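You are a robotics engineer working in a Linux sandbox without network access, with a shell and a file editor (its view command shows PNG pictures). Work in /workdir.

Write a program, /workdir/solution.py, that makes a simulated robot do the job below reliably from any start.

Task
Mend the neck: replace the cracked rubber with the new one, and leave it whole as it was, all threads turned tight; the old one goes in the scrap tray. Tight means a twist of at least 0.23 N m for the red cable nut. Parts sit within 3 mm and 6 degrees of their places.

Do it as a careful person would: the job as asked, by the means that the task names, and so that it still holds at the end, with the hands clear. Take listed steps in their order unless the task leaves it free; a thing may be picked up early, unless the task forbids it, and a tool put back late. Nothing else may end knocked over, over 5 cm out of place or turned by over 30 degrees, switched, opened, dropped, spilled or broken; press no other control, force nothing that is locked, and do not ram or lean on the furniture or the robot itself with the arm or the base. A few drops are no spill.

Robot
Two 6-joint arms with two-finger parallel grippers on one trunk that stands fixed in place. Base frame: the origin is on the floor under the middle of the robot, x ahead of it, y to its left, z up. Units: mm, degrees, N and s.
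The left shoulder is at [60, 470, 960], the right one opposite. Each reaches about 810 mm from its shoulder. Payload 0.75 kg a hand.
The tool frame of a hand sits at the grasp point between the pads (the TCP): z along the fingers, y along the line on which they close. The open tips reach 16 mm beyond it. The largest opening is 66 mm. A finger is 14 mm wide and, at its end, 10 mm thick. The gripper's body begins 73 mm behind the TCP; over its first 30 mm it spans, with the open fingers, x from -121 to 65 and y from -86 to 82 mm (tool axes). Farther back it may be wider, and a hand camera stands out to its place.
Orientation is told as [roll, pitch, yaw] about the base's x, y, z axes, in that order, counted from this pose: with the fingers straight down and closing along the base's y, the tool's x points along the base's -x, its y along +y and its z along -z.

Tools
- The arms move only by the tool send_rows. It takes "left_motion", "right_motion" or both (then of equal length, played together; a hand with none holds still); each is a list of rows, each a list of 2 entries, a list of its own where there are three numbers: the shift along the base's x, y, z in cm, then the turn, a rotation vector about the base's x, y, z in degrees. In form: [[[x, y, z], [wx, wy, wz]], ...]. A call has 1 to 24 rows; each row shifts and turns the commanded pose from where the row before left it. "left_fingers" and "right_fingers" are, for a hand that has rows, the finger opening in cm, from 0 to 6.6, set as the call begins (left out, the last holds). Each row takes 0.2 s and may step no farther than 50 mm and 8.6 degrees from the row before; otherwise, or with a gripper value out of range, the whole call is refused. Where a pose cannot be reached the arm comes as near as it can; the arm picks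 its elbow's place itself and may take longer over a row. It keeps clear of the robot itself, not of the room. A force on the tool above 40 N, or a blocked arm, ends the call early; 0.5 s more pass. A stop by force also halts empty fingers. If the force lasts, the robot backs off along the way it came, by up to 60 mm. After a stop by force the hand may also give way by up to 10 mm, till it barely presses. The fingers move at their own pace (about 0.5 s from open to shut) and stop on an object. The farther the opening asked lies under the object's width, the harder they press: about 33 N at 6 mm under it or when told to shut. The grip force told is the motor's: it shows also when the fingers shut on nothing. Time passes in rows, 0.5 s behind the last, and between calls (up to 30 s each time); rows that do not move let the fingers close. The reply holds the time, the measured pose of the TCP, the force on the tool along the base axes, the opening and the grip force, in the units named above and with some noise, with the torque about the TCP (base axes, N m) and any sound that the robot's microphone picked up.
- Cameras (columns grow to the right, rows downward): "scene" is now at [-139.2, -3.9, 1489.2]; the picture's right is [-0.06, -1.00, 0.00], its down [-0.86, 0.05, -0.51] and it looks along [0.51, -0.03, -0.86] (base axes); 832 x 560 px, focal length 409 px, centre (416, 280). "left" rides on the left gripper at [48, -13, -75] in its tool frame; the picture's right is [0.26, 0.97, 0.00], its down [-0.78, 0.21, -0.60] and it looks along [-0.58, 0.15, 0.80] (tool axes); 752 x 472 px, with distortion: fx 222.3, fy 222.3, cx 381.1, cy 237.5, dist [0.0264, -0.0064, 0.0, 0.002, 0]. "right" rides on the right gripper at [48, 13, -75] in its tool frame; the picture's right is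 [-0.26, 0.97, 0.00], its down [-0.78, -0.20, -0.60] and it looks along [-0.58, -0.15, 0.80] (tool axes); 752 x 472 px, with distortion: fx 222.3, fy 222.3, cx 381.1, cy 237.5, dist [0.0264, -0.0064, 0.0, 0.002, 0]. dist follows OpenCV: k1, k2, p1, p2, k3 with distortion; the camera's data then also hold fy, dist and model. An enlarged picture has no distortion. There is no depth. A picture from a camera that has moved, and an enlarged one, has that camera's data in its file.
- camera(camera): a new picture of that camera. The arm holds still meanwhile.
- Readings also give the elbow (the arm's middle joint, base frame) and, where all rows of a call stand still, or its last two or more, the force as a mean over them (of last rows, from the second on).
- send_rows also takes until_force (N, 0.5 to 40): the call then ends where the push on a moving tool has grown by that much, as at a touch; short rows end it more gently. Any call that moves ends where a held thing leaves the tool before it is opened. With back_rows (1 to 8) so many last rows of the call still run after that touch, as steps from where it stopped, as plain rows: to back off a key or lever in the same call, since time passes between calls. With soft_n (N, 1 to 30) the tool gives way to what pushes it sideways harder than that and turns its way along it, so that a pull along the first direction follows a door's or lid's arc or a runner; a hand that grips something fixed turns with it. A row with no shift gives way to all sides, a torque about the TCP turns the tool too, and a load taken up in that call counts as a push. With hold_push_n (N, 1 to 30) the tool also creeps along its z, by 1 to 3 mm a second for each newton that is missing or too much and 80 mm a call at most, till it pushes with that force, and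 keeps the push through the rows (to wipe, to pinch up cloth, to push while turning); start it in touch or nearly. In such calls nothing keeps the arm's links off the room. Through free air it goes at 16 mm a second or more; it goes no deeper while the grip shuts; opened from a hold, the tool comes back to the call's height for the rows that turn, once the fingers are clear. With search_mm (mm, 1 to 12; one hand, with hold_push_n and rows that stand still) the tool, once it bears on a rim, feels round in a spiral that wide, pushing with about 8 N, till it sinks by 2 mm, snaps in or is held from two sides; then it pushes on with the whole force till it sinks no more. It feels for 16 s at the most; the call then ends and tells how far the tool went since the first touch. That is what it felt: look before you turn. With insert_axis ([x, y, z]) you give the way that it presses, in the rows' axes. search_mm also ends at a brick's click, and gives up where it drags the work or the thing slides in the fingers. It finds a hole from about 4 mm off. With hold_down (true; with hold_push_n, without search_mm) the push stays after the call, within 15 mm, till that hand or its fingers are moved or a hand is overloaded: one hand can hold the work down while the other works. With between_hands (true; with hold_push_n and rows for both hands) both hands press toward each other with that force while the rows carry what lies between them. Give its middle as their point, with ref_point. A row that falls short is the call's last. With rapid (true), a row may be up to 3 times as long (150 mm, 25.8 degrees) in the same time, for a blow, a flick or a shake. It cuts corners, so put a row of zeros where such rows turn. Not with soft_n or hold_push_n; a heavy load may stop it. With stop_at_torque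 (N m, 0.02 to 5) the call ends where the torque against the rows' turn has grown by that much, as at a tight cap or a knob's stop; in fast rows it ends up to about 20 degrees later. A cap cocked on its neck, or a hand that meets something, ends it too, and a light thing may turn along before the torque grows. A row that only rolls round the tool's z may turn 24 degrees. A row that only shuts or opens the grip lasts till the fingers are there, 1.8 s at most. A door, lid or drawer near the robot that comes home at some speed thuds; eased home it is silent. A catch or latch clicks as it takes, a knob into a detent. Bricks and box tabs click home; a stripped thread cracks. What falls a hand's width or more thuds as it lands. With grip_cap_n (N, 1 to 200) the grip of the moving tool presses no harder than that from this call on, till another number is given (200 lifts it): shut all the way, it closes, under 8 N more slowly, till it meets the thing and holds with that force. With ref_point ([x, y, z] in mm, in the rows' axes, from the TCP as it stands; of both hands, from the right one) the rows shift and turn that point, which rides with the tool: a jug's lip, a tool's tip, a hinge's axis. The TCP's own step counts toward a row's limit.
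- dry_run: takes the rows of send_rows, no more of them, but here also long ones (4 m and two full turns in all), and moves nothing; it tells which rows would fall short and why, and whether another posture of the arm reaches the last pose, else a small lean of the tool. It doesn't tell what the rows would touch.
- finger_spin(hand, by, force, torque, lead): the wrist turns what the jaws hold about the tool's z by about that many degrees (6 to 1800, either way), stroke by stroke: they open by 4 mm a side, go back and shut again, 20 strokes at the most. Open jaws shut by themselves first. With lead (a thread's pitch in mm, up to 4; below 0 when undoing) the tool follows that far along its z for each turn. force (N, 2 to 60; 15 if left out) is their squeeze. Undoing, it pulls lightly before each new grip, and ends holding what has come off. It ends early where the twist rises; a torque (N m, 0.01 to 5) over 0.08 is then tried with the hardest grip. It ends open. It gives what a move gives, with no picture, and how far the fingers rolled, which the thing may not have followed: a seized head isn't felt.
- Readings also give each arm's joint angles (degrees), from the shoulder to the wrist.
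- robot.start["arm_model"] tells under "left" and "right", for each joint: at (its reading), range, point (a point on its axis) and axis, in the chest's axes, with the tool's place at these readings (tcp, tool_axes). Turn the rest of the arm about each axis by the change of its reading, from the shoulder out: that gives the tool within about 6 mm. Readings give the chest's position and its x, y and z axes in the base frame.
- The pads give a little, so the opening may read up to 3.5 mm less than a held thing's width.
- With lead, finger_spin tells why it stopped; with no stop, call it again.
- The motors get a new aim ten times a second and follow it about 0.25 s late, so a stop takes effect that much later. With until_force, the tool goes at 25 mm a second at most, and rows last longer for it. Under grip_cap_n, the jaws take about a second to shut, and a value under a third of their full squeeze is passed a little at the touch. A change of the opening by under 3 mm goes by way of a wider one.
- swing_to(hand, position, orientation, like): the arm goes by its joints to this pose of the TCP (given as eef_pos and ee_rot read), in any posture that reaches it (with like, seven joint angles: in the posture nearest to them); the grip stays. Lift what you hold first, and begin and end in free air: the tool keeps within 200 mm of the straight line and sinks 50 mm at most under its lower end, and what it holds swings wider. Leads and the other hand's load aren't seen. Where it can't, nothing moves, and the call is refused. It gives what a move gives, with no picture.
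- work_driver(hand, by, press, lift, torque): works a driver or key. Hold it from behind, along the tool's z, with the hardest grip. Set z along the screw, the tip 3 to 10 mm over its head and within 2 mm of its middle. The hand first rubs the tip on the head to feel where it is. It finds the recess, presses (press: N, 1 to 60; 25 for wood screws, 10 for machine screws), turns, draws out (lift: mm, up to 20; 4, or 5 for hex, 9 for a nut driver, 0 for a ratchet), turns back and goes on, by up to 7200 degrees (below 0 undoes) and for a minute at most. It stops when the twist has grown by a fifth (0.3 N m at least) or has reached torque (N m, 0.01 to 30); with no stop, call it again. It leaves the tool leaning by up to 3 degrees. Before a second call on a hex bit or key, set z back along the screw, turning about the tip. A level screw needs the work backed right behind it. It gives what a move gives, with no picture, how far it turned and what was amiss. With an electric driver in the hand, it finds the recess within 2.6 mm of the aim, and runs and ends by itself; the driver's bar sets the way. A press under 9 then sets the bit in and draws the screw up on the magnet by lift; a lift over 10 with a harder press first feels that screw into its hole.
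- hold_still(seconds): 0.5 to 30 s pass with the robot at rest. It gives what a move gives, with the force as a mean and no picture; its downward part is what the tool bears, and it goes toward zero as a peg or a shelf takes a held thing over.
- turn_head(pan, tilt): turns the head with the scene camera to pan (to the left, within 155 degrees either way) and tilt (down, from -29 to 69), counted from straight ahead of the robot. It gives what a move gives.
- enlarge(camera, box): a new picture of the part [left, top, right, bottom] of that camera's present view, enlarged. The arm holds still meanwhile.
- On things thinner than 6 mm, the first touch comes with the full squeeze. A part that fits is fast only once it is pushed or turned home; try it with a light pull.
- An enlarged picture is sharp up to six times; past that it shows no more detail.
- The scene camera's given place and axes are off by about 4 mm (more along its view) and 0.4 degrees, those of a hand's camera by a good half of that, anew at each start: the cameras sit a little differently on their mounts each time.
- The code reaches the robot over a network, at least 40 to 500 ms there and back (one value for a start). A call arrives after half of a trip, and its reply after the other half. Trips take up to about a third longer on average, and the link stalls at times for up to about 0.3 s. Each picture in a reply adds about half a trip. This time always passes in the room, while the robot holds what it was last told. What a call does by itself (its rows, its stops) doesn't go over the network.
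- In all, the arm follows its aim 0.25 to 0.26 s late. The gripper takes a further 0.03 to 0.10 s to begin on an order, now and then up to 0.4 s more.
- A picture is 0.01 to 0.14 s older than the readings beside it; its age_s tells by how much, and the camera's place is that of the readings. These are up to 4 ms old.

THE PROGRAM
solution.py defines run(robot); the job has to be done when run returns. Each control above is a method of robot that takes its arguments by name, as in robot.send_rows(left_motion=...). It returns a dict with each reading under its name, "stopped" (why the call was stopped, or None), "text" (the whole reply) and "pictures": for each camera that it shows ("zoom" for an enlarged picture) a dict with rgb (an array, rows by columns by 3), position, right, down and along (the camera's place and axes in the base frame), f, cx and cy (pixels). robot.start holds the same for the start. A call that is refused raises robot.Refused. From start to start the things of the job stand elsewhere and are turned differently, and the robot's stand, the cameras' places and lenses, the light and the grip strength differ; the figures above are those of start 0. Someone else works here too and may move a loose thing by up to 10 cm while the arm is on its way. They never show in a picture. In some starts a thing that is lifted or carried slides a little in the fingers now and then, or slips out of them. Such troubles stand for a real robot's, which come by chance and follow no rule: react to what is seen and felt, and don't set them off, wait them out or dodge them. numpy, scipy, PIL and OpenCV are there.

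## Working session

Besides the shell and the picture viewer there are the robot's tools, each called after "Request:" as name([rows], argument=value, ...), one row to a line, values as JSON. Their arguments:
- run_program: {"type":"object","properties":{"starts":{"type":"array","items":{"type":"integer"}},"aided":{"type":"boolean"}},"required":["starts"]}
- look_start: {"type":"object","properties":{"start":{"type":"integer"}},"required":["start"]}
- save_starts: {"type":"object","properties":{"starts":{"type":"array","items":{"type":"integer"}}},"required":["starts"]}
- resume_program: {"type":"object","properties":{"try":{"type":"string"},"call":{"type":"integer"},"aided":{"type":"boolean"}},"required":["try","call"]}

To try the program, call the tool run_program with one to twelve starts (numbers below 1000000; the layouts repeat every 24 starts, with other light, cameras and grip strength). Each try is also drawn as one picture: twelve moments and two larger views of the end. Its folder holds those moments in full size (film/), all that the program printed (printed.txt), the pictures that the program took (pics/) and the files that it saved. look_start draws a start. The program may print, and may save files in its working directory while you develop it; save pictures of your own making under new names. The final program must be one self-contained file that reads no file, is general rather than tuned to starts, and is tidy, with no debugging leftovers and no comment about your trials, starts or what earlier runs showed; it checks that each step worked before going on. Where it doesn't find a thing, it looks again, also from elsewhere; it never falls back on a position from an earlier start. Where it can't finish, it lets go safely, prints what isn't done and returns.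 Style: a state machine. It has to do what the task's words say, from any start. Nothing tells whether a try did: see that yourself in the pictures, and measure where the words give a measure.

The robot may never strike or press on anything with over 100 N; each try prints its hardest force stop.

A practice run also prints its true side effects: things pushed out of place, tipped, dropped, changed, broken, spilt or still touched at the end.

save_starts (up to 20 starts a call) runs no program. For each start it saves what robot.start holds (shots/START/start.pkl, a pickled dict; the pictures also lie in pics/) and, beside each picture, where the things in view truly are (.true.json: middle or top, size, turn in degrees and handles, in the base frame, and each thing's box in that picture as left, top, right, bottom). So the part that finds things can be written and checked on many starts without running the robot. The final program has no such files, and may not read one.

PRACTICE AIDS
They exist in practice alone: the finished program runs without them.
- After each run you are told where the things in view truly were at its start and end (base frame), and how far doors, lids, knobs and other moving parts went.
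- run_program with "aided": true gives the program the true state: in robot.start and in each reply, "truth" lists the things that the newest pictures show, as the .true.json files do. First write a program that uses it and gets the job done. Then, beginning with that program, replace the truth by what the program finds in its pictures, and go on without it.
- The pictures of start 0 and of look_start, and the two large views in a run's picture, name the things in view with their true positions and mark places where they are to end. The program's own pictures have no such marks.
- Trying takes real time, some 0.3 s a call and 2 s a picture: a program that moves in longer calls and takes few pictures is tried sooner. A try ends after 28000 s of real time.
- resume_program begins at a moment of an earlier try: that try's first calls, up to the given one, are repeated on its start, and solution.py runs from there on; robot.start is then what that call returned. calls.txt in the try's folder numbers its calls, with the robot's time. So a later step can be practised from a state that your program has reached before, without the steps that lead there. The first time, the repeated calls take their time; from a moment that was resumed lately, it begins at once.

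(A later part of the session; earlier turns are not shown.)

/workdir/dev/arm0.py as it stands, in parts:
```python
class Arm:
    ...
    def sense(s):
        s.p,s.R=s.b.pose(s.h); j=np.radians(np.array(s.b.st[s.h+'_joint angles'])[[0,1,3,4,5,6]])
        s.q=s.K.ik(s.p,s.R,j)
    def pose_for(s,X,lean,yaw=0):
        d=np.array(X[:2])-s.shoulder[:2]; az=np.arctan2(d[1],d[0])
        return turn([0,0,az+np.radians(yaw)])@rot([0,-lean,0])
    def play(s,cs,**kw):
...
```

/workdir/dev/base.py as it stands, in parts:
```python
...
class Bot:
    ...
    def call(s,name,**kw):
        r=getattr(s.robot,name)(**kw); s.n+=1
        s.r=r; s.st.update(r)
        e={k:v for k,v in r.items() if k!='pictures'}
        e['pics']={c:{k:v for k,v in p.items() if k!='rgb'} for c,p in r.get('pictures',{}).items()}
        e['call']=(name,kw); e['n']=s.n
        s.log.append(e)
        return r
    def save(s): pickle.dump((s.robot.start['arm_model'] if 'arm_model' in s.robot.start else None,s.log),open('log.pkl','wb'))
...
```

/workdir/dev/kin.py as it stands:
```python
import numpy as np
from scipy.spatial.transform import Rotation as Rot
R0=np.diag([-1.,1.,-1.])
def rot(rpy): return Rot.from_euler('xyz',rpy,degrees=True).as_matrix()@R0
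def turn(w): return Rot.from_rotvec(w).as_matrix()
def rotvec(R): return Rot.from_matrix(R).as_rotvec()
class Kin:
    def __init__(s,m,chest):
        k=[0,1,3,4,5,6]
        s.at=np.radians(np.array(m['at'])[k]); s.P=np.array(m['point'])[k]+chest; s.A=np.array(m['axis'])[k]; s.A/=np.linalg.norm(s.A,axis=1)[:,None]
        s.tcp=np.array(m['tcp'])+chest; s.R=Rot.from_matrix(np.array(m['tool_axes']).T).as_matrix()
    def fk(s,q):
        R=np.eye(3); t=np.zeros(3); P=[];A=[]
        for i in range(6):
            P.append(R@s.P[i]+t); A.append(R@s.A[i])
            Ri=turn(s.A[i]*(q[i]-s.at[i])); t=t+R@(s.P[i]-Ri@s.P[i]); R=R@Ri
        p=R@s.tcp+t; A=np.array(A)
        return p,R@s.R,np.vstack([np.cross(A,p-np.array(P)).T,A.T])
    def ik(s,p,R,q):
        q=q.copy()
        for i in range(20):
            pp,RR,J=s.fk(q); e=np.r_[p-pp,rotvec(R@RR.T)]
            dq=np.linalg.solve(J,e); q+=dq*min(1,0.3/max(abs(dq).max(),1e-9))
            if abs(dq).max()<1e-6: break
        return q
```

```bash
cd /workdir && cat > dev/e5.py <<'E'
def run(robot):
    np.set_printoptions(precision=2,suppress=True,linewidth=200)
    f=open('log.txt','w')
    def P(*a): print(*a,file=f); f.flush()
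    b=Bot(robot)
    h='left'
    A=Arm(b,h)
    def lag(tag):
        A.sense(); P(tag,'t',b.st['t'],'lag',np.degrees(A.c-A.q),'cart',A.cp-A.p,np.degrees(rotvec(A.cR@A.R.T)),'F',b.st[h+'_wrist_force'],'T',b.st[h+'_ft_torque'],b.st['stopped'])
    def swing(p,R):
        rpy=Rot.from_matrix(R@R0).as_euler('xyz',degrees=True)
        q=A.K.ik(np.array(p,float),R,A.q); d=np.degrees(q)
        r=b.call('swing_to',hand=h,position=list(p),orientation=list(rpy),like=[d[0],d[1],0,d[2],d[3],d[4],d[5]])
        A.cp,A.cR,A.c=np.array(p,float),R,q; lag('swing'); return r
    amp=np.radians([.6,1.6,1.,.6,.6,.6])
    def probe(tag):
        c=A.c.copy()
        A.play([c+amp]*4); u=A.c-A.q; A.sense()
        A.play([c-amp]*4); d=A.c-A.q
        A.play([c+amp]*4); u2=A.c-A.q
        A.play([c+amp*k*.7 for k in (-1,-1,.85,.85,-.7,-.7,.55,.55,-.4,-.4,.25,.25,-.1,0)])
        P(tag,'q',np.degrees(c).round(0),'bias',np.degrees((u2+d)/2),'db',np.degrees((u2-d)/2)); lag('  dither')
    def go(p,R):
        w=rotvec(R@A.cR.T); d=np.array(p)-A.cp; n=int(max(1,np.ceil(np.linalg.norm(d)/30),np.ceil(np.degrees(np.linalg.norm(w))/7)))
        q=A.c; cs=[]; p0,Rr=A.cp,A.cR
        for k in range(1,n+1):
            q=A.K.ik(p0+d*k/n,turn(w*k/n)@Rr,q); cs.append(q)
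        A.play(cs+[q])
    p=[330,260,1040]
    r=swing(p,A.pose_for(p,0)); P(r['text'])
    b.call('hold_still',seconds=5); lag('still')
    probe('A')
    r=swing(p,A.pose_for(p,0))
    probe('A')
    for p,L in [([435,123,980],12),([435,123,940],0),([435,23,960],12),([310,200,800],12),([310,60,800],12),([520,-20,830],30)]:
        go([A.cp[0],A.cp[1],1000],A.cR); go([p[0],p[1],1000],A.pose_for(p,max(L,12))); go(p,A.pose_for(p,L)); probe(str(p))
    go([A.cp[0],A.cp[1],1000],A.cR); p=[300,230,1000]; go(p,A.pose_for(p,12)); go([300,230,790],A.cR); probe('pre')
    r=b.call('send_rows',left_motion=[[[0,0,-.4],[0,0,0]]]*20,until_force=4); lag('touch'); P(r['text'])
    b.call('hold_still',seconds=2); lag('still')
    A.sense(); A.cp=A.p.copy(); A.c=A.K.ik(A.cp,A.cR,A.q)
    go(A.cp+[0,0,30],A.cR); probe('post')
    r=swing(A.cp,A.cR); probe('post swing')
    c=A.cR[:,2]
    for k in (1,-1):
        r=b.call('send_rows',left_motion=[[[0,0,0],list(c*23*k)]]*6); lag('roll')
    r=b.call('send_rows',left_motion=[[[0,0,0],list(c*23)]]*6,rapid=True); lag('roll')
    r=b.call('send_rows',left_motion=[[[0,0,0],list(-c*23)]]*6,stop_at_torque=0.2); lag('roll'); P(r['text'])
    b.save()
E
cat dev/base.py dev/kin.py dev/arm0.py dev/e5.py > solution.py
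```

```text
(no output)
```

Request:
run_program(starts=[0,4], aided=true)

```text
start 0: the program crashed; ended at 105 s after 51 calls; force stops 0; side effects: none; picture: runs/008_start0/film.png
truly, at the start (base frame, mm): rubber middle [435.0, 123.0, 780.0], turned -90.0 degrees; neck disc middle [435.0, 123.0, 792.0], turned -90.0 degrees; rubber middle [435.0, 123.0, 805.0], turned -90.0 degrees; neck disc middle [435.0, 123.0, 817.0], turned -90.0 degrees; rubber middle [555.0, 186.0, 748.0], turned 151.0 degrees; neck disc middle [435.0, 123.0, 842.0], turned -90.0 degrees; rubber middle [435.0, 123.0, 855.0], turned -90.0 degrees; blue head plate middle [435.0, 123.0, 869.0], turned -90.0 degrees; cable bushing middle [435.0, 123.0, 882.0], turned -90.0 degrees; red cable nut middle [435.0, 123.0, 897.0], turned -90.0 degrees; cracked rubber middle [435.0, 123.0, 830.0], turned -90.0 degrees; neck scrap top [475.0, -22.0, 744.0], turned -90.0 degrees; load cell middle [469.0, 423.0, 758.0], turned -90.0 degrees; brown mailer right inner wall middle [329.0, 440.0, 741.0], turned to -0.0 degrees (shut 90.0, open 0.0); brown mailer right wall top middle [329.0, 467.0, 741.0], turned to -0.0 degrees (shut 90.0, open 0.0); scrap tray middle [475.0, -22.0, 752.0], turned -90.0 degrees
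truly, at the end (base frame, mm): rubber middle [435.0, 123.0, 780.0], turned -90.0 degrees; neck disc middle [435.0, 123.0, 792.0], turned -90.0 degrees; rubber middle [435.0, 123.0, 805.0], turned -90.0 degrees; neck disc middle [435.0, 123.0, 817.0], turned -90.0 degrees; rubber middle [555.0, 186.0, 748.0], turned 151.0 degrees; neck disc middle [435.0, 123.0, 842.0], turned -90.0 degrees; rubber middle [435.0, 123.0, 855.0], turned -90.0 degrees; blue head plate middle [435.0, 123.0, 869.0], turned -90.0 degrees; cable bushing middle [435.0, 123.0, 882.0], turned -90.0 degrees; red cable nut middle [435.0, 123.0, 897.0], turned -90.0 degrees; cracked rubber middle [435.0, 123.0, 830.0], turned -90.0 degrees; neck scrap top [475.0, -22.0, 744.0], turned -90.0 degrees; scrap tray middle [475.0, -22.0, 752.0], turned -90.0 degrees; leaflet middle [755.0, 135.0, 873.0], turned -85.0 degrees; load cell middle [469.0, 423.0, 758.0], turned -90.0 degrees
truly, parts that move: brown mailer right inner wall turns from 90 (shut) to 0 (open) degrees: -0 at the start, -0 to -0 on the way, -0 at the end; brown mailer right wall top turns from 90 (shut) to 0 (open) degrees: -0 at the start, -0 to -0 on the way, -0 at the end; brown mailer right outer wall turns from 90 (shut) to 0 (open) degrees: -0 at the start, -0 to -0 on the way, -0 at the end
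Traceback (most recent call last):
  File "solution.py", line 149, in run
    go([A.cp[0],A.cp[1],1000],A.cR); go([p[0],p[1],1000],A.pose_for(p,max(L,12))); go(p,A.pose_for(p,L)); probe(str(p))
                                                                                                          ~~~~~^^^^^^^^
  File "solution.py", line 132, in probe
    A.play([c-amp]*4); d=A.c-A.q
    ~~~~~~^^^^^^^^^^^
  File "solution.py", line 90, in play
    r=s.b.call('send_rows',**{s.h+'_motion':rows},**kw); s.sense()
  File "solution.py", line 13, in call
    r=getattr(s.robot,name)(**kw); s.n+=1
Refused: row 1 steps farther than a row can; nothing moved

start 4: the program crashed; ended at 97 s after 51 calls; force stops 0; side effects: none; picture: runs/008_start4/film.png
truly, at the start (base frame, mm): rubber middle [435.0, 123.0, 780.0], turned -90.0 degrees; neck disc middle [435.0, 123.0, 792.0], turned -90.0 degrees; rubber middle [435.0, 123.0, 805.0], turned -90.0 degrees; neck disc middle [435.0, 123.0, 817.0], turned -90.0 degrees; rubber middle [547.0, 158.0, 748.0], turned 34.0 degrees; neck disc middle [435.0, 123.0, 842.0], turned -90.0 degrees; rubber middle [435.0, 123.0, 855.0], turned -90.0 degrees; blue head plate middle [435.0, 123.0, 869.0], turned -90.0 degrees; cable bushing middle [435.0, 123.0, 882.0], turned -90.0 degrees; red cable nut middle [435.0, 123.0, 897.0], turned -90.0 degrees; cracked rubber middle [435.0, 123.0, 830.0], turned -90.0 degrees; neck scrap top [475.0, -22.0, 744.0], turned -90.0 degrees; scrap tray middle [475.0, -22.0, 752.0], turned -90.0 degrees; brown mailer right inner wall middle [329.0, 440.0, 741.0], turned to -0.0 degrees (shut 90.0, open 0.0); load cell middle [469.0, 423.0, 758.0], turned -90.0 degrees
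truly, at the end (base frame, mm): rubber middle [435.0, 123.0, 780.0], turned -90.0 degrees; neck disc middle [435.0, 123.0, 792.0], turned -90.0 degrees; rubber middle [435.0, 123.0, 805.0], turned -90.0 degrees; neck disc middle [435.0, 123.0, 817.0], turned -90.0 degrees; rubber middle [547.0, 158.0, 748.0], turned 34.0 degrees; neck disc middle [435.0, 123.0, 842.0], turned -90.0 degrees; rubber middle [435.0, 123.0, 855.0], turned -90.0 degrees; blue head plate middle [435.0, 123.0, 869.0], turned -90.0 degrees; cable bushing middle [435.0, 123.0, 882.0], turned -90.0 degrees; red cable nut middle [435.0, 123.0, 897.0], turned -90.0 degrees; cracked rubber middle [435.0, 123.0, 830.0], turned -90.0 degrees; neck scrap top [475.0, -22.0, 744.0], turned -90.0 degrees; scrap tray middle [475.0, -22.0, 752.0], turned -90.0 degrees; leaflet middle [720.0, 134.0, 873.0], turned -98.0 degrees; load cell middle [469.0, 423.0, 758.0], turned -90.0 degrees
truly, parts that move: brown mailer right inner wall turns from 90 (shut) to 0 (open) degrees: -0 at the start, -0 to -0 on the way, -0 at the end; brown mailer right wall top turns from 90 (shut) to 0 (open) degrees: -0 at the start, -0 to -0 on the way, -0 at the end; brown mailer right outer wall turns from 90 (shut) to 0 (open) degrees: -0 at the start, -0 to -0 on the way, -0 at the end
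Traceback (most recent call last):
  File "solution.py", line 149, in run
    go([A.cp[0],A.cp[1],1000],A.cR); go([p[0],p[1],1000],A.pose_for(p,max(L,12))); go(p,A.pose_for(p,L)); probe(str(p))
                                                                                                          ~~~~~^^^^^^^^
  File "solution.py", line 132, in probe
    A.play([c-amp]*4); d=A.c-A.q
    ~~~~~~^^^^^^^^^^^
  File "solution.py", line 90, in play
    r=s.b.call('send_rows',**{s.h+'_motion':rows},**kw); s.sense()
  File "solution.py", line 13, in call
    r=getattr(s.robot,name)(**kw); s.n+=1
Refused: row 1 steps farther than a row can; nothing moved
```

```bash
cd /workdir && cut -c1-200 runs/008_start0/log.txt | grep -v "^right\|^left\|^chest\|^head"; grep -v dither runs/008_start4/log.txt | grep -v "^right\|^left\|^chest\|^head"
```

```text
swing t 1.4 lag [-0.22 -1.45  0.02  0.19 -0.16 -0.31] cart [-0.7  1.4  8.6] [-1.14 -1.14 -0.07] F [3.0, -2.7, 1.9] T [0.11, 0.04, -0.02] None
t: 1.4
still t 7.3 lag [-0.12 -1.31 -0.11  0.1  -0.18 -0.1 ] cart [-0.3  0.7  8.4] [-1.06 -1.2   0.03] F [2.2, -1.2, 0.5] T [0.04, -0.01, 0.01] None
A q [38. -3. 98. -0. 86. -0.] bias [ 0.03 -0.48 -0.39 -0.02 -0.33  0.1 ] db [-0.03  0.79  0.15  0.29  0.36  0.04]
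  dither t 15.8 lag [ 0.09 -0.5  -0.35  0.   -0.25  0.12] cart [ 0.9 -1.4  4.8] [-0.68 -0.87  0.03] F [-0.8, 1.3, -0.7] T [-0.02, 0.04, 0.01] None
swing t 16.9 lag [ 0.08 -0.54 -0.29  0.   -0.27  0.1 ] cart [ 0.8 -1.2  4.7] [-0.68 -0.87  0.03] F [0.5, 0.2, 0.8] T [0.04, 0.12, -0.02] None
A q [38. -3. 98. -0. 86. -0.] bias [-0.16 -1.06 -0.27  0.18  0.08 -0.1 ] db [0.13 0.58 0.31 0.19 0.26 0.22]
  dither t 25.3 lag [ 0.11 -0.73 -0.43  0.1   0.06  0.12] cart [-0.2 -1.1  6.6] [-0.75 -0.81  0.03] F [-0.7, -0.1, -1.5] T [-0.11, -0.04, 0.0] None
[435, 123, 980] q [43. 23. 74. -0. 71. -0.] bias [-0.03 -0.9  -0.07  0.12 -0.57 -0.2 ] db [ 0.11  0.88  0.39 -0.04  0.08  0.28]
  dither t 38.7 lag [-0.   -0.99 -0.12  0.12 -0.59 -0.12] cart [ 1.4 -1.8  9.9] [-1.23 -1.18 -0.1 ] F [-0.1, 0.3, 0.0] T [0.08, -0.01, 0.0] None
[435, 123, 940] q [43. 33. 64. -0. 83. -0.] bias [ 0.03 -0.93 -0.77  0.09  0.05 -0.01] db [-0.09  0.88  0.4   0.08  0.17  0.13]
  dither t 51.2 lag [ 0.01 -0.83 -0.63  0.1  -0.14  0.02] cart [ 2.3 -2.7 10.6] [-1.16 -1.11  0.02] F [-2.8, 3.7, -0.9] T [-0.05, -0.04, -0.01] None
[435, 23, 960] q [50. 41. 47. -0. 80. -0.] bias [-0.24 -0.53 -1.88  0.14  0.57 -0.32] db [ 0.02  1.01 -0.02  0.05  0.16  0.28]
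  dither t 64.4 lag [-0.07 -0.46 -1.08 -0.01  0.44  0.03] cart [ 1.9 -1.2 10.8] [-0.84 -0.71  0.09] F [0.6, -0.4, 1.0] T [0.06, 0.07, -0.02] None
[310, 200, 800] q [ 47.  16. 126.  -0.  26.  -0.] bias [-0.45 -0.76 -0.09  0.52 -0.29 -1.07] db [ 0.26  0.57  0.45 -0.05  0.13  0.21]
  dither t 79.7 lag [-0.06 -0.82 -0.22  0.17  0.14 -0.02] cart [ 2.5 -2.5  6. ] [-0.73 -0.54  0.18] F [2.1, -1.5, -0.3] T [0.08, 0.08, 0.02] None
[310, 60, 800] q [59. 31. 98. -0. 39. -0.] bias [-0.27 -1.36  0.35  0.42 -0.68 -0.58] db [ 0.09  0.73  0.58  0.11 -0.1   0.13]
  dither t 95.3 lag [ 0.04 -1.16 -0.12  0.21 -0.13 -0.35] cart [ 1.7 -4.3 10.3] [-1.25 -0.65 -0.25] F [1.0, -1.4, -0.4] T [0.08, 0.06, 0.0] None
swing t 1.5 lag [-0.11 -1.29 -0.1  -0.01 -0.02 -0.29] cart [-0.6  1.3  8.2] [-0.86 -1.11 -0.19] F [4.1, -2.3, 1.4] T [0.06, 0.05, 0.02] None
t: 1.5
still t 7.1 lag [-0.08 -1.18 -0.28 -0.01  0.06 -0.27] cart [-0.2  0.8  8.5] [-0.86 -1.11 -0.19] F [1.8, -3.1, 0.5] T [0.07, 0.1, -0.01] None
A q [38. -3. 98. -0. 86. -0.] bias [ 0.01 -0.95 -0.3  -0.11 -0.09  0.18] db [ 0.1   0.51  0.43 -0.01  0.2   0.2 ]
swing t 16.0 lag [-0.01 -0.87 -0.29  0.1  -0.14  0.09] cart [ 0.2 -0.5  6.7] [-0.88 -0.96  0.11] F [1.5, -0.9, 0.7] T [0.04, 0.1, 0.0] None
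A q [38. -3. 98. -0. 86. -0.] bias [ 0.13 -0.86 -0.36 -0.01 -0.18  0.24] db [0.15 0.69 0.22 0.1  0.28 0.18]
[435, 123, 980] q [43. 23. 74. -0. 71. -0.] bias [-0.17 -1.07 -0.59  0.15  0.06 -0.36] db [ 0.09  1.11 -0.13  0.06  0.32  0.23]
[435, 123, 940] q [43. 33. 64. -0. 83. -0.] bias [ 0.13 -0.29 -1.78 -0.01  0.23 -0.06] db [ 0.19  0.77  0.4  -0.02 -0.01  0.38]
[435, 23, 960] q [50. 41. 47. -0. 80. -0.] bias [-0.2  -1.84  1.21  0.11 -1.07 -0.18] db [-0.02  0.79  0.47  0.21  0.14  0.  ]
[310, 200, 800] q [ 47.  16. 126.   0.  26.  -0.] bias [-0.57 -0.91  0.03  0.11 -0.46 -0.57] db [-0.12  0.63  0.04 -0.28  0.49  0.18]
[310, 60, 800] q [59. 31. 98. -0. 39. -0.] bias [ 1.    0.78 -4.24  0.57  2.07 -1.04] db [0.33 0.85 0.18 0.14 0.27 0.46]
```

```bash
cd /workdir && cat > dev/e6.py <<'E'
def run(robot):
    np.set_printoptions(precision=2,suppress=True,linewidth=200)
    f=open('log.txt','w')
    def P(*a): print(*a,file=f); f.flush()
    b=Bot(robot)
    h='left'
    A=Arm(b,h)
    def lag(tag):
        A.sense(); P(tag,'t',b.st['t'],'lag',np.degrees(A.c-A.q),'cart',A.cp-A.p,np.degrees(rotvec(A.cR@A.R.T)),'F',b.st[h+'_wrist_force'],'T',b.st[h+'_ft_torque'],b.st['stopped'])
    def swing(p,R):
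        rpy=Rot.from_matrix(R@R0).as_euler('xyz',degrees=True)
        q=A.K.ik(np.array(p,float),R,A.q); d=np.degrees(q)
        r=b.call('swing_to',hand=h,position=list(p),orientation=list(rpy),like=[d[0],d[1],0,d[2],d[3],d[4],d[5]])
        A.cp,A.cR,A.c=np.array(p,float),R,q; lag('swing'); return r
    amp=np.radians([.6,1.6,1.,.6,.6,.6])
    def go(p,R):
        w=rotvec(R@A.cR.T); d=np.array(p)-A.cp; n=int(max(1,np.ceil(np.linalg.norm(d)/30),np.ceil(np.degrees(np.linalg.norm(w))/7)))
        q=A.c; cs=[]; p0,Rr=A.cp,A.cR
        for k in range(1,n+1):
            q=A.K.ik(p0+d*k/n,turn(w*k/n)@Rr,q); cs.append(q)
        A.play(cs+[q])
    p=[400,160,1020]
    r=swing(p,A.pose_for(p,12))
    c=A.c.copy()
    for k in range(5):
        A.play([c]+[c+amp]*4); lag('up')
        A.play([c]+[c-amp]*4); lag('dn')
    A.play([c])
    Z=[[0,0,0],[0,0,0]]
    for k in range(4):
        for s in (1,-1):
            b.call('send_rows',left_motion=[[[0,0,2*s],[0,0,0]]]+[Z]*4); A.cp=A.cp+[0,0,20*s]; A.c=A.K.ik(A.cp,A.cR,A.c); lag('z%d'%s)
    for k in range(4):
        b.call('send_rows',left_motion=[Z]*5); lag('zero')
    go([A.cp[0],A.cp[1],1000],A.cR); p=[300,230,1000]; go(p,A.pose_for(p,12)); go([300,230,790],A.cR); lag('pre')
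    r=b.call('send_rows',left_motion=[[[0,0,-.4],[0,0,0]]]*20,until_force=4); lag('touch'); P(r['text'][:300])
    b.call('hold_still',seconds=2); lag('still')
    A.sense(); A.cp=A.p.copy(); A.c=A.K.ik(A.cp,A.cR,A.q)
    go(A.cp+[0,0,30],A.cR); lag('post')
    r=swing(A.cp,A.cR); lag('post swing')
    c=A.cR[:,2]
    for k in (1,-1):
        r=b.call('send_rows',left_motion=[[[0,0,0],list(c*23*k)]]*6); lag('roll')
    r=b.call('send_rows',left_motion=[[[0,0,0],list(c*23)]]*6,rapid=True); lag('roll')
    r=b.call('send_rows',left_motion=[[[0,0,0],list(-c*23)]]*6,stop_at_torque=0.2); lag('roll'); P(r['text'][:300])
    b.save()
E
cat dev/base.py dev/kin.py dev/arm0.py dev/e6.py > solution.py; tail -8 runs/008_start4/log.txt
```

```text
[435, 123, 940] q [43. 33. 64. -0. 83. -0.] bias [ 0.13 -0.29 -1.78 -0.01  0.23 -0.06] db [ 0.19  0.77  0.4  -0.02 -0.01  0.38]
  dither t 47.9 lag [-0.03 -0.8  -0.53  0.1  -0.17 -0.13] cart [ 2.3 -2.2  9.8] [-1.09 -1.03 -0.09] F [-1.3, 1.3, 0.2] T [0.11, 0.05, 0.05] None
[435, 23, 960] q [50. 41. 47. -0. 80. -0.] bias [-0.2  -1.84  1.21  0.11 -1.07 -0.18] db [-0.02  0.79  0.47  0.21  0.14  0.  ]
  dither t 60.4 lag [-0.08 -1.4  -1.18  0.1   0.17 -0.01] cart [ 2.7 -2.5 21. ] [-1.9  -1.47  0.07] F [-0.9, 0.8, -1.8] T [-0.08, -0.01, 0.01] None
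[310, 200, 800] q [ 47.  16. 126.   0.  26.  -0.] bias [-0.57 -0.91  0.03  0.11 -0.46 -0.57] db [-0.12  0.63  0.04 -0.28  0.49  0.18]
  dither t 74.4 lag [-0.33 -0.74 -0.35  0.28 -0.22 -0.39] cart [ 4.9 -2.9  6.2] [-1.02 -0.81  0.17] F [1.0, -0.2, -0.4] T [0.03, 0.02, -0.01] None
[310, 60, 800] q [59. 31. 98. -0. 39. -0.] bias [ 1.    0.78 -4.24  0.57  2.07 -1.04] db [0.33 0.85 0.18 0.14 0.27 0.46]
  dither t 88.6 lag [ 1.17  0.9  -4.31  0.3   1.62 -0.7 ] cart [  2.7 -23.6  11.5] [-1.58 -0.88 -1.65] F [0.2, 0.6, -0.9] T [-0.06, 0.0, 0.04] None
```

Request:
run_program(starts=[0])

```text
start 0: the program ran to its end; ended at 65 s after 35 calls; force stops 0; side effects: none; picture: runs/009_start0/film.png
truly, at the start (base frame, mm): rubber middle [435.0, 123.0, 780.0], turned -90.0 degrees; neck disc middle [435.0, 123.0, 792.0], turned -90.0 degrees; rubber middle [435.0, 123.0, 805.0], turned -90.0 degrees; neck disc middle [435.0, 123.0, 817.0], turned -90.0 degrees; rubber middle [555.0, 186.0, 748.0], turned 151.0 degrees; neck disc middle [435.0, 123.0, 842.0], turned -90.0 degrees; rubber middle [435.0, 123.0, 855.0], turned -90.0 degrees; blue head plate middle [435.0, 123.0, 869.0], turned -90.0 degrees; cable bushing middle [435.0, 123.0, 882.0], turned -90.0 degrees; red cable nut middle [435.0, 123.0, 897.0], turned -90.0 degrees; cracked rubber middle [435.0, 123.0, 830.0], turned -90.0 degrees; neck scrap top [475.0, -22.0, 744.0], turned -90.0 degrees; load cell middle [469.0, 423.0, 758.0], turned -90.0 degrees; brown mailer right inner wall middle [329.0, 440.0, 741.0], turned to -0.0 degrees (shut 90.0, open 0.0); brown mailer right wall top middle [329.0, 467.0, 741.0], turned to -0.0 degrees (shut 90.0, open 0.0); scrap tray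 middle [475.0, -22.0, 752.0], turned -90.0 degrees
truly, at the end (base frame, mm): rubber middle [435.0, 123.0, 780.0], turned -90.0 degrees; neck disc middle [435.0, 123.0, 792.0], turned -90.0 degrees; rubber middle [435.0, 123.0, 805.0], turned -90.0 degrees; neck disc middle [435.0, 123.0, 817.0], turned -90.0 degrees; rubber middle [555.0, 186.0, 748.0], turned 151.0 degrees; neck disc middle [435.0, 123.0, 842.0], turned -90.0 degrees; rubber middle [435.0, 123.0, 855.0], turned -90.0 degrees; blue head plate middle [435.0, 123.0, 869.0], turned -90.0 degrees; cable bushing middle [435.0, 123.0, 882.0], turned -90.0 degrees; red cable nut middle [435.0, 123.0, 897.0], turned -90.0 degrees; cracked rubber middle [435.0, 123.0, 830.0], turned -90.0 degrees; neck scrap top [475.0, -22.0, 744.0], turned -90.0 degrees; brown mailer right inner wall middle [329.0, 440.0, 741.0], turned to -0.0 degrees (shut 90.0, open 0.0); brown mailer right wall top middle [329.0, 467.0, 741.0], turned to -0.0 degrees (shut 90.0, open 0.0); load cell middle [469.0, 423.0, 758.0], turned -90.0 degrees; brown mailer right outer wall middle [329.0, 495.0, 741.0], turned to -0.0 degrees (shut 90.0, open 0.0)
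truly, parts that move: brown mailer right inner wall turns from 90 (shut) to 0 (open) degrees: -0 at the start, -0 to -0 on the way, -0 at the end; brown mailer right wall top turns from 90 (shut) to 0 (open) degrees: -0 at the start, -0 to -0 on the way, -0 at the end; brown mailer right outer wall turns from 90 (shut) to 0 (open) degrees: -0 at the start, -0 to -0 on the way, -0 at the end
```

```bash
cd /workdir && cat runs/009_start0/log.txt | grep -v "^right\|^left\|^chest\|^head"
```

```text
swing t 1.4 lag [ 0.12 -0.03 -1.25  0.15 -0.02 -0.28] cart [ 2.7 -4.4  7.6] [-0.95 -0.9  -0.38] F [-3.3, 2.9, -0.3] T [0.1, 0.04, -0.02] None
up t 3.3 lag [ 0.1  -0.01 -0.41 -0.03  0.12  0.12] cart [ 0.47 -1.35  2.32] [-0.19 -0.22  0.02] F [0.5, 0.4, 1.9] T [0.02, 0.03, 0.0] None
dn t 5.1 lag [-0.36 -1.57 -0.84  0.05 -0.58 -0.42] cart [ 4.19 -0.07 18.25] [-1.96 -2.26 -0.05] F [0.5, -1.0, -1.1] T [0.03, 0.09, 0.0] None
up t 7.0 lag [ 0.12  0.14 -0.3   0.06 -0.04  0.22] cart [ 0.27 -1.85  0.62] [-0.2  -0.08  0.11] F [1.7, -0.4, 0.7] T [0.0, -0.06, -0.03] None
dn t 8.8 lag [-0.04 -1.62 -0.83 -0.05 -0.35  0.02] cart [ 1.99 -1.17 18.35] [-1.83 -2.11  0.05] F [1.1, -1.9, -1.8] T [0.08, 0.04, 0.02] None
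up t 10.8 lag [ 0.18 -0.08 -0.56  0.15  0.35  0.26] cart [-0.53 -2.15  3.72] [-0.34 -0.09  0.09] F [1.5, -0.5, 1.3] T [0.06, 0.03, 0.0] None
dn t 12.6 lag [-0.15 -1.75 -0.75 -0.13 -0.29 -0.06] cart [ 2.29  0.13 18.95] [-1.76 -2.18  0.08] F [1.1, -1.0, -1.3] T [0.03, 0.05, 0.01] None
up t 14.4 lag [ 0.18 -0.12 -0.34  0.14  0.36  0.36] cart [-1.23 -1.45  2.72] [-0.2   0.06  0.19] F [0.1, -0.4, 1.8] T [0.02, 0.0, -0.05] None
dn t 16.2 lag [-0.24 -1.64 -0.83 -0.13 -0.32 -0.06] cart [ 3.19  0.33 18.55] [-1.76 -2.17  0.18] F [-0.3, -0.7, -1.5] T [0.01, 0.08, -0.01] None
up t 18.1 lag [ 0.13 -0.13 -0.25  0.04  0.28  0.34] cart [-0.83 -0.85  2.32] [-0.13 -0.01  0.21] F [0.2, 0.3, 0.7] T [-0.03, -0.05, -0.02] None
dn t 19.9 lag [-0.32 -1.53 -1.03 -0.01 -0.13 -0.17] cart [ 3.49  0.33 18.75] [-1.76 -2.04  0.15] F [0.6, -0.7, -2.0] T [0.04, 0.1, 0.05] None
z1 t 22.8 lag [ 0.   -0.27 -0.89  0.14 -0.14  0.31] cart [ 2.1 -2.6  7.5] [-1.02 -0.83  0.3 ] F [-2.5, 2.0, -0.8] T [-0.03, -0.06, 0.02] None
z-1 t 24.6 lag [-0.01 -0.12  0.06  0.14 -0.54  0.29] cart [ 0.8 -1.3  1. ] [-0.55 -0.31  0.3 ] F [0.7, -0.8, 1.5] T [0.07, 0.08, 0.01] None
z1 t 26.4 lag [-0.02 -0.3  -0.53  0.14 -0.37  0.29] cart [ 1.8 -2.1  5.8] [-0.96 -0.75  0.3 ] F [-2.5, 3.3, -2.4] T [-0.02, -0.13, 0.0] None
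z-1 t 28.2 lag [-0.01 -0.13  0.05  0.14 -0.52  0.29] cart [ 0.8 -1.3  1.1] [-0.55 -0.31  0.3 ] F [0.6, -0.1, 2.2] T [0.05, 0.02, 0.0] None
z1 t 30.1 lag [-0.01 -0.38 -0.93  0.14  0.    0.3 ] cart [ 1.8 -2.2  8.5] [-1.02 -0.83  0.3 ] F [-2.5, 2.3, -1.4] T [-0.08, -0.08, 0.01] None
z-1 t 31.9 lag [-0.   -0.14 -0.28  0.14 -0.27  0.29] cart [ 1.1 -1.6  3. ] [-0.62 -0.38  0.3 ] F [0.4, -0.3, 0.3] T [0.08, 0.03, -0.03] None
z1 t 33.8 lag [ 0.   -0.36 -1.22  0.14  0.19  0.31] cart [ 2.1 -2.6 10. ] [-1.09 -0.9   0.3 ] F [-1.8, 2.0, -2.4] T [-0.04, -0.12, 0.0] None
z-1 t 35.8 lag [-0.02 -0.17 -0.24  0.14 -0.19  0.28] cart [ 0.8 -1.2  2.9] [-0.55 -0.31  0.3 ] F [0.7, -0.4, 2.2] T [0.09, 0.06, 0.0] None
zero t 37.6 lag [-0.01 -0.2  -0.27  0.16 -0.22  0.18] cart [ 0.9 -1.4  3.4] [-0.62 -0.38  0.2 ] F [-0.3, -1.1, 1.9] T [0.1, 0.01, 0.01] None
zero t 39.4 lag [ 0.06 -0.26 -0.28  0.04 -0.17  0.29] cart [ 0.6 -1.4  3.8] [-0.54 -0.45  0.22] F [-0.4, 0.3, 0.6] T [0.03, -0.01, -0.04] None
zero t 41.3 lag [ 0.05 -0.31 -0.26  0.05 -0.23  0.28] cart [ 0.7 -1.4  4.2] [-0.61 -0.52  0.22] F [-0.1, 0.0, 0.6] T [0.06, -0.02, -0.02] None
zero t 43.1 lag [ 0.04 -0.23 -0.39  0.05 -0.18  0.26] cart [ 1.1 -1.6  4.3] [-0.61 -0.52  0.22] F [0.1, -0.8, 1.6] T [0.01, 0.01, 0.02] None
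pre t 49.1 lag [ 0.14 -0.26 -0.11 -0.13  0.17  0.35] cart [ 0.3 -1.2  1.8] [-0.14 -0.14  0.1 ] F [0.3, -0.9, 1.4] T [0.07, 0.01, -0.03] None
touch t 52.0 lag [ 0.15 -6.11 -0.3  -0.26  6.21  0.1 ] cart [ 0.3 -1.2 32.7] [-0.07 -0.21 -0.28] F [-1.7, 0.4, 4.7] T [0.17, -0.23, 0.07] stopped in row 10 (left hand): the force on the tool changed by as much as was asked; the commanded pose now lies on the row's line, as far along as the tool got
t: 52.0
still t 54.9 lag [ 0.08 -6.07 -0.24 -0.12  5.61  0.3 ] cart [ 1.5 -2.  32.7] [-0.5  -0.49  0.1 ] F [1.9, -0.4, 0.9] T [0.05, -0.01, -0.01] None
post t 56.1 lag [-0.04 -0.73  0.33  0.13 -0.7  -0.35] cart [ 1.5 -1.4  3.6] [-0.78 -0.78 -0.2 ] F [2.7, -1.8, -2.4] T [-0.09, -0.06, 0.0] None
swing t 57.1 lag [-0.03 -0.69  0.05  0.13 -0.16 -0.34] cart [ 1.6 -1.6  4. ] [-0.56 -0.57 -0.2 ] F [1.7, -0.3, -0.6] T [0.07, 0.08, -0.01] None
post swing t 57.1 lag [-0.03 -0.69  0.05  0.13 -0.16 -0.34] cart [ 1.6 -1.6  4. ] [-0.56 -0.57 -0.2 ] F [1.7, -0.3, -0.6] T [0.07, 0.08, -0.01] None
roll t 59.1 lag [  0.02  -0.71  -0.01  -0.15   0.03 137.61] cart [ 1.7 -1.6  4.2] [-19.74  19.35 134.64] F [1.6, -2.5, -1.0] T [0.05, 0.06, 0.04] None
roll t 61.1 lag [ 0.05 -0.7  -0.08  0.03  0.07  0.41] cart [ 1.5 -2.   4.3] [-0.57 -0.42  0.38] F [1.2, 0.0, -0.1] T [0.05, 0.04, 0.0] None
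roll t 63.3 lag [  0.02  -0.7   -0.15  -0.27   0.1  138.31] cart [ 2.4 -2.1  4.6] [-19.73  19.38 135.23] F [-0.8, -0.6, -0.5] T [-0.07, -0.07, 0.02] None
roll t 65.3 lag [-0.   -0.72 -0.09 -0.03 -0.29  0.61] cart [ 2.8 -2.7  4.7] [-0.85 -0.7   0.58] F [0.0, -0.1, -1.3] T [-0.05, -0.06, -0.05] None
t: 65.3
```

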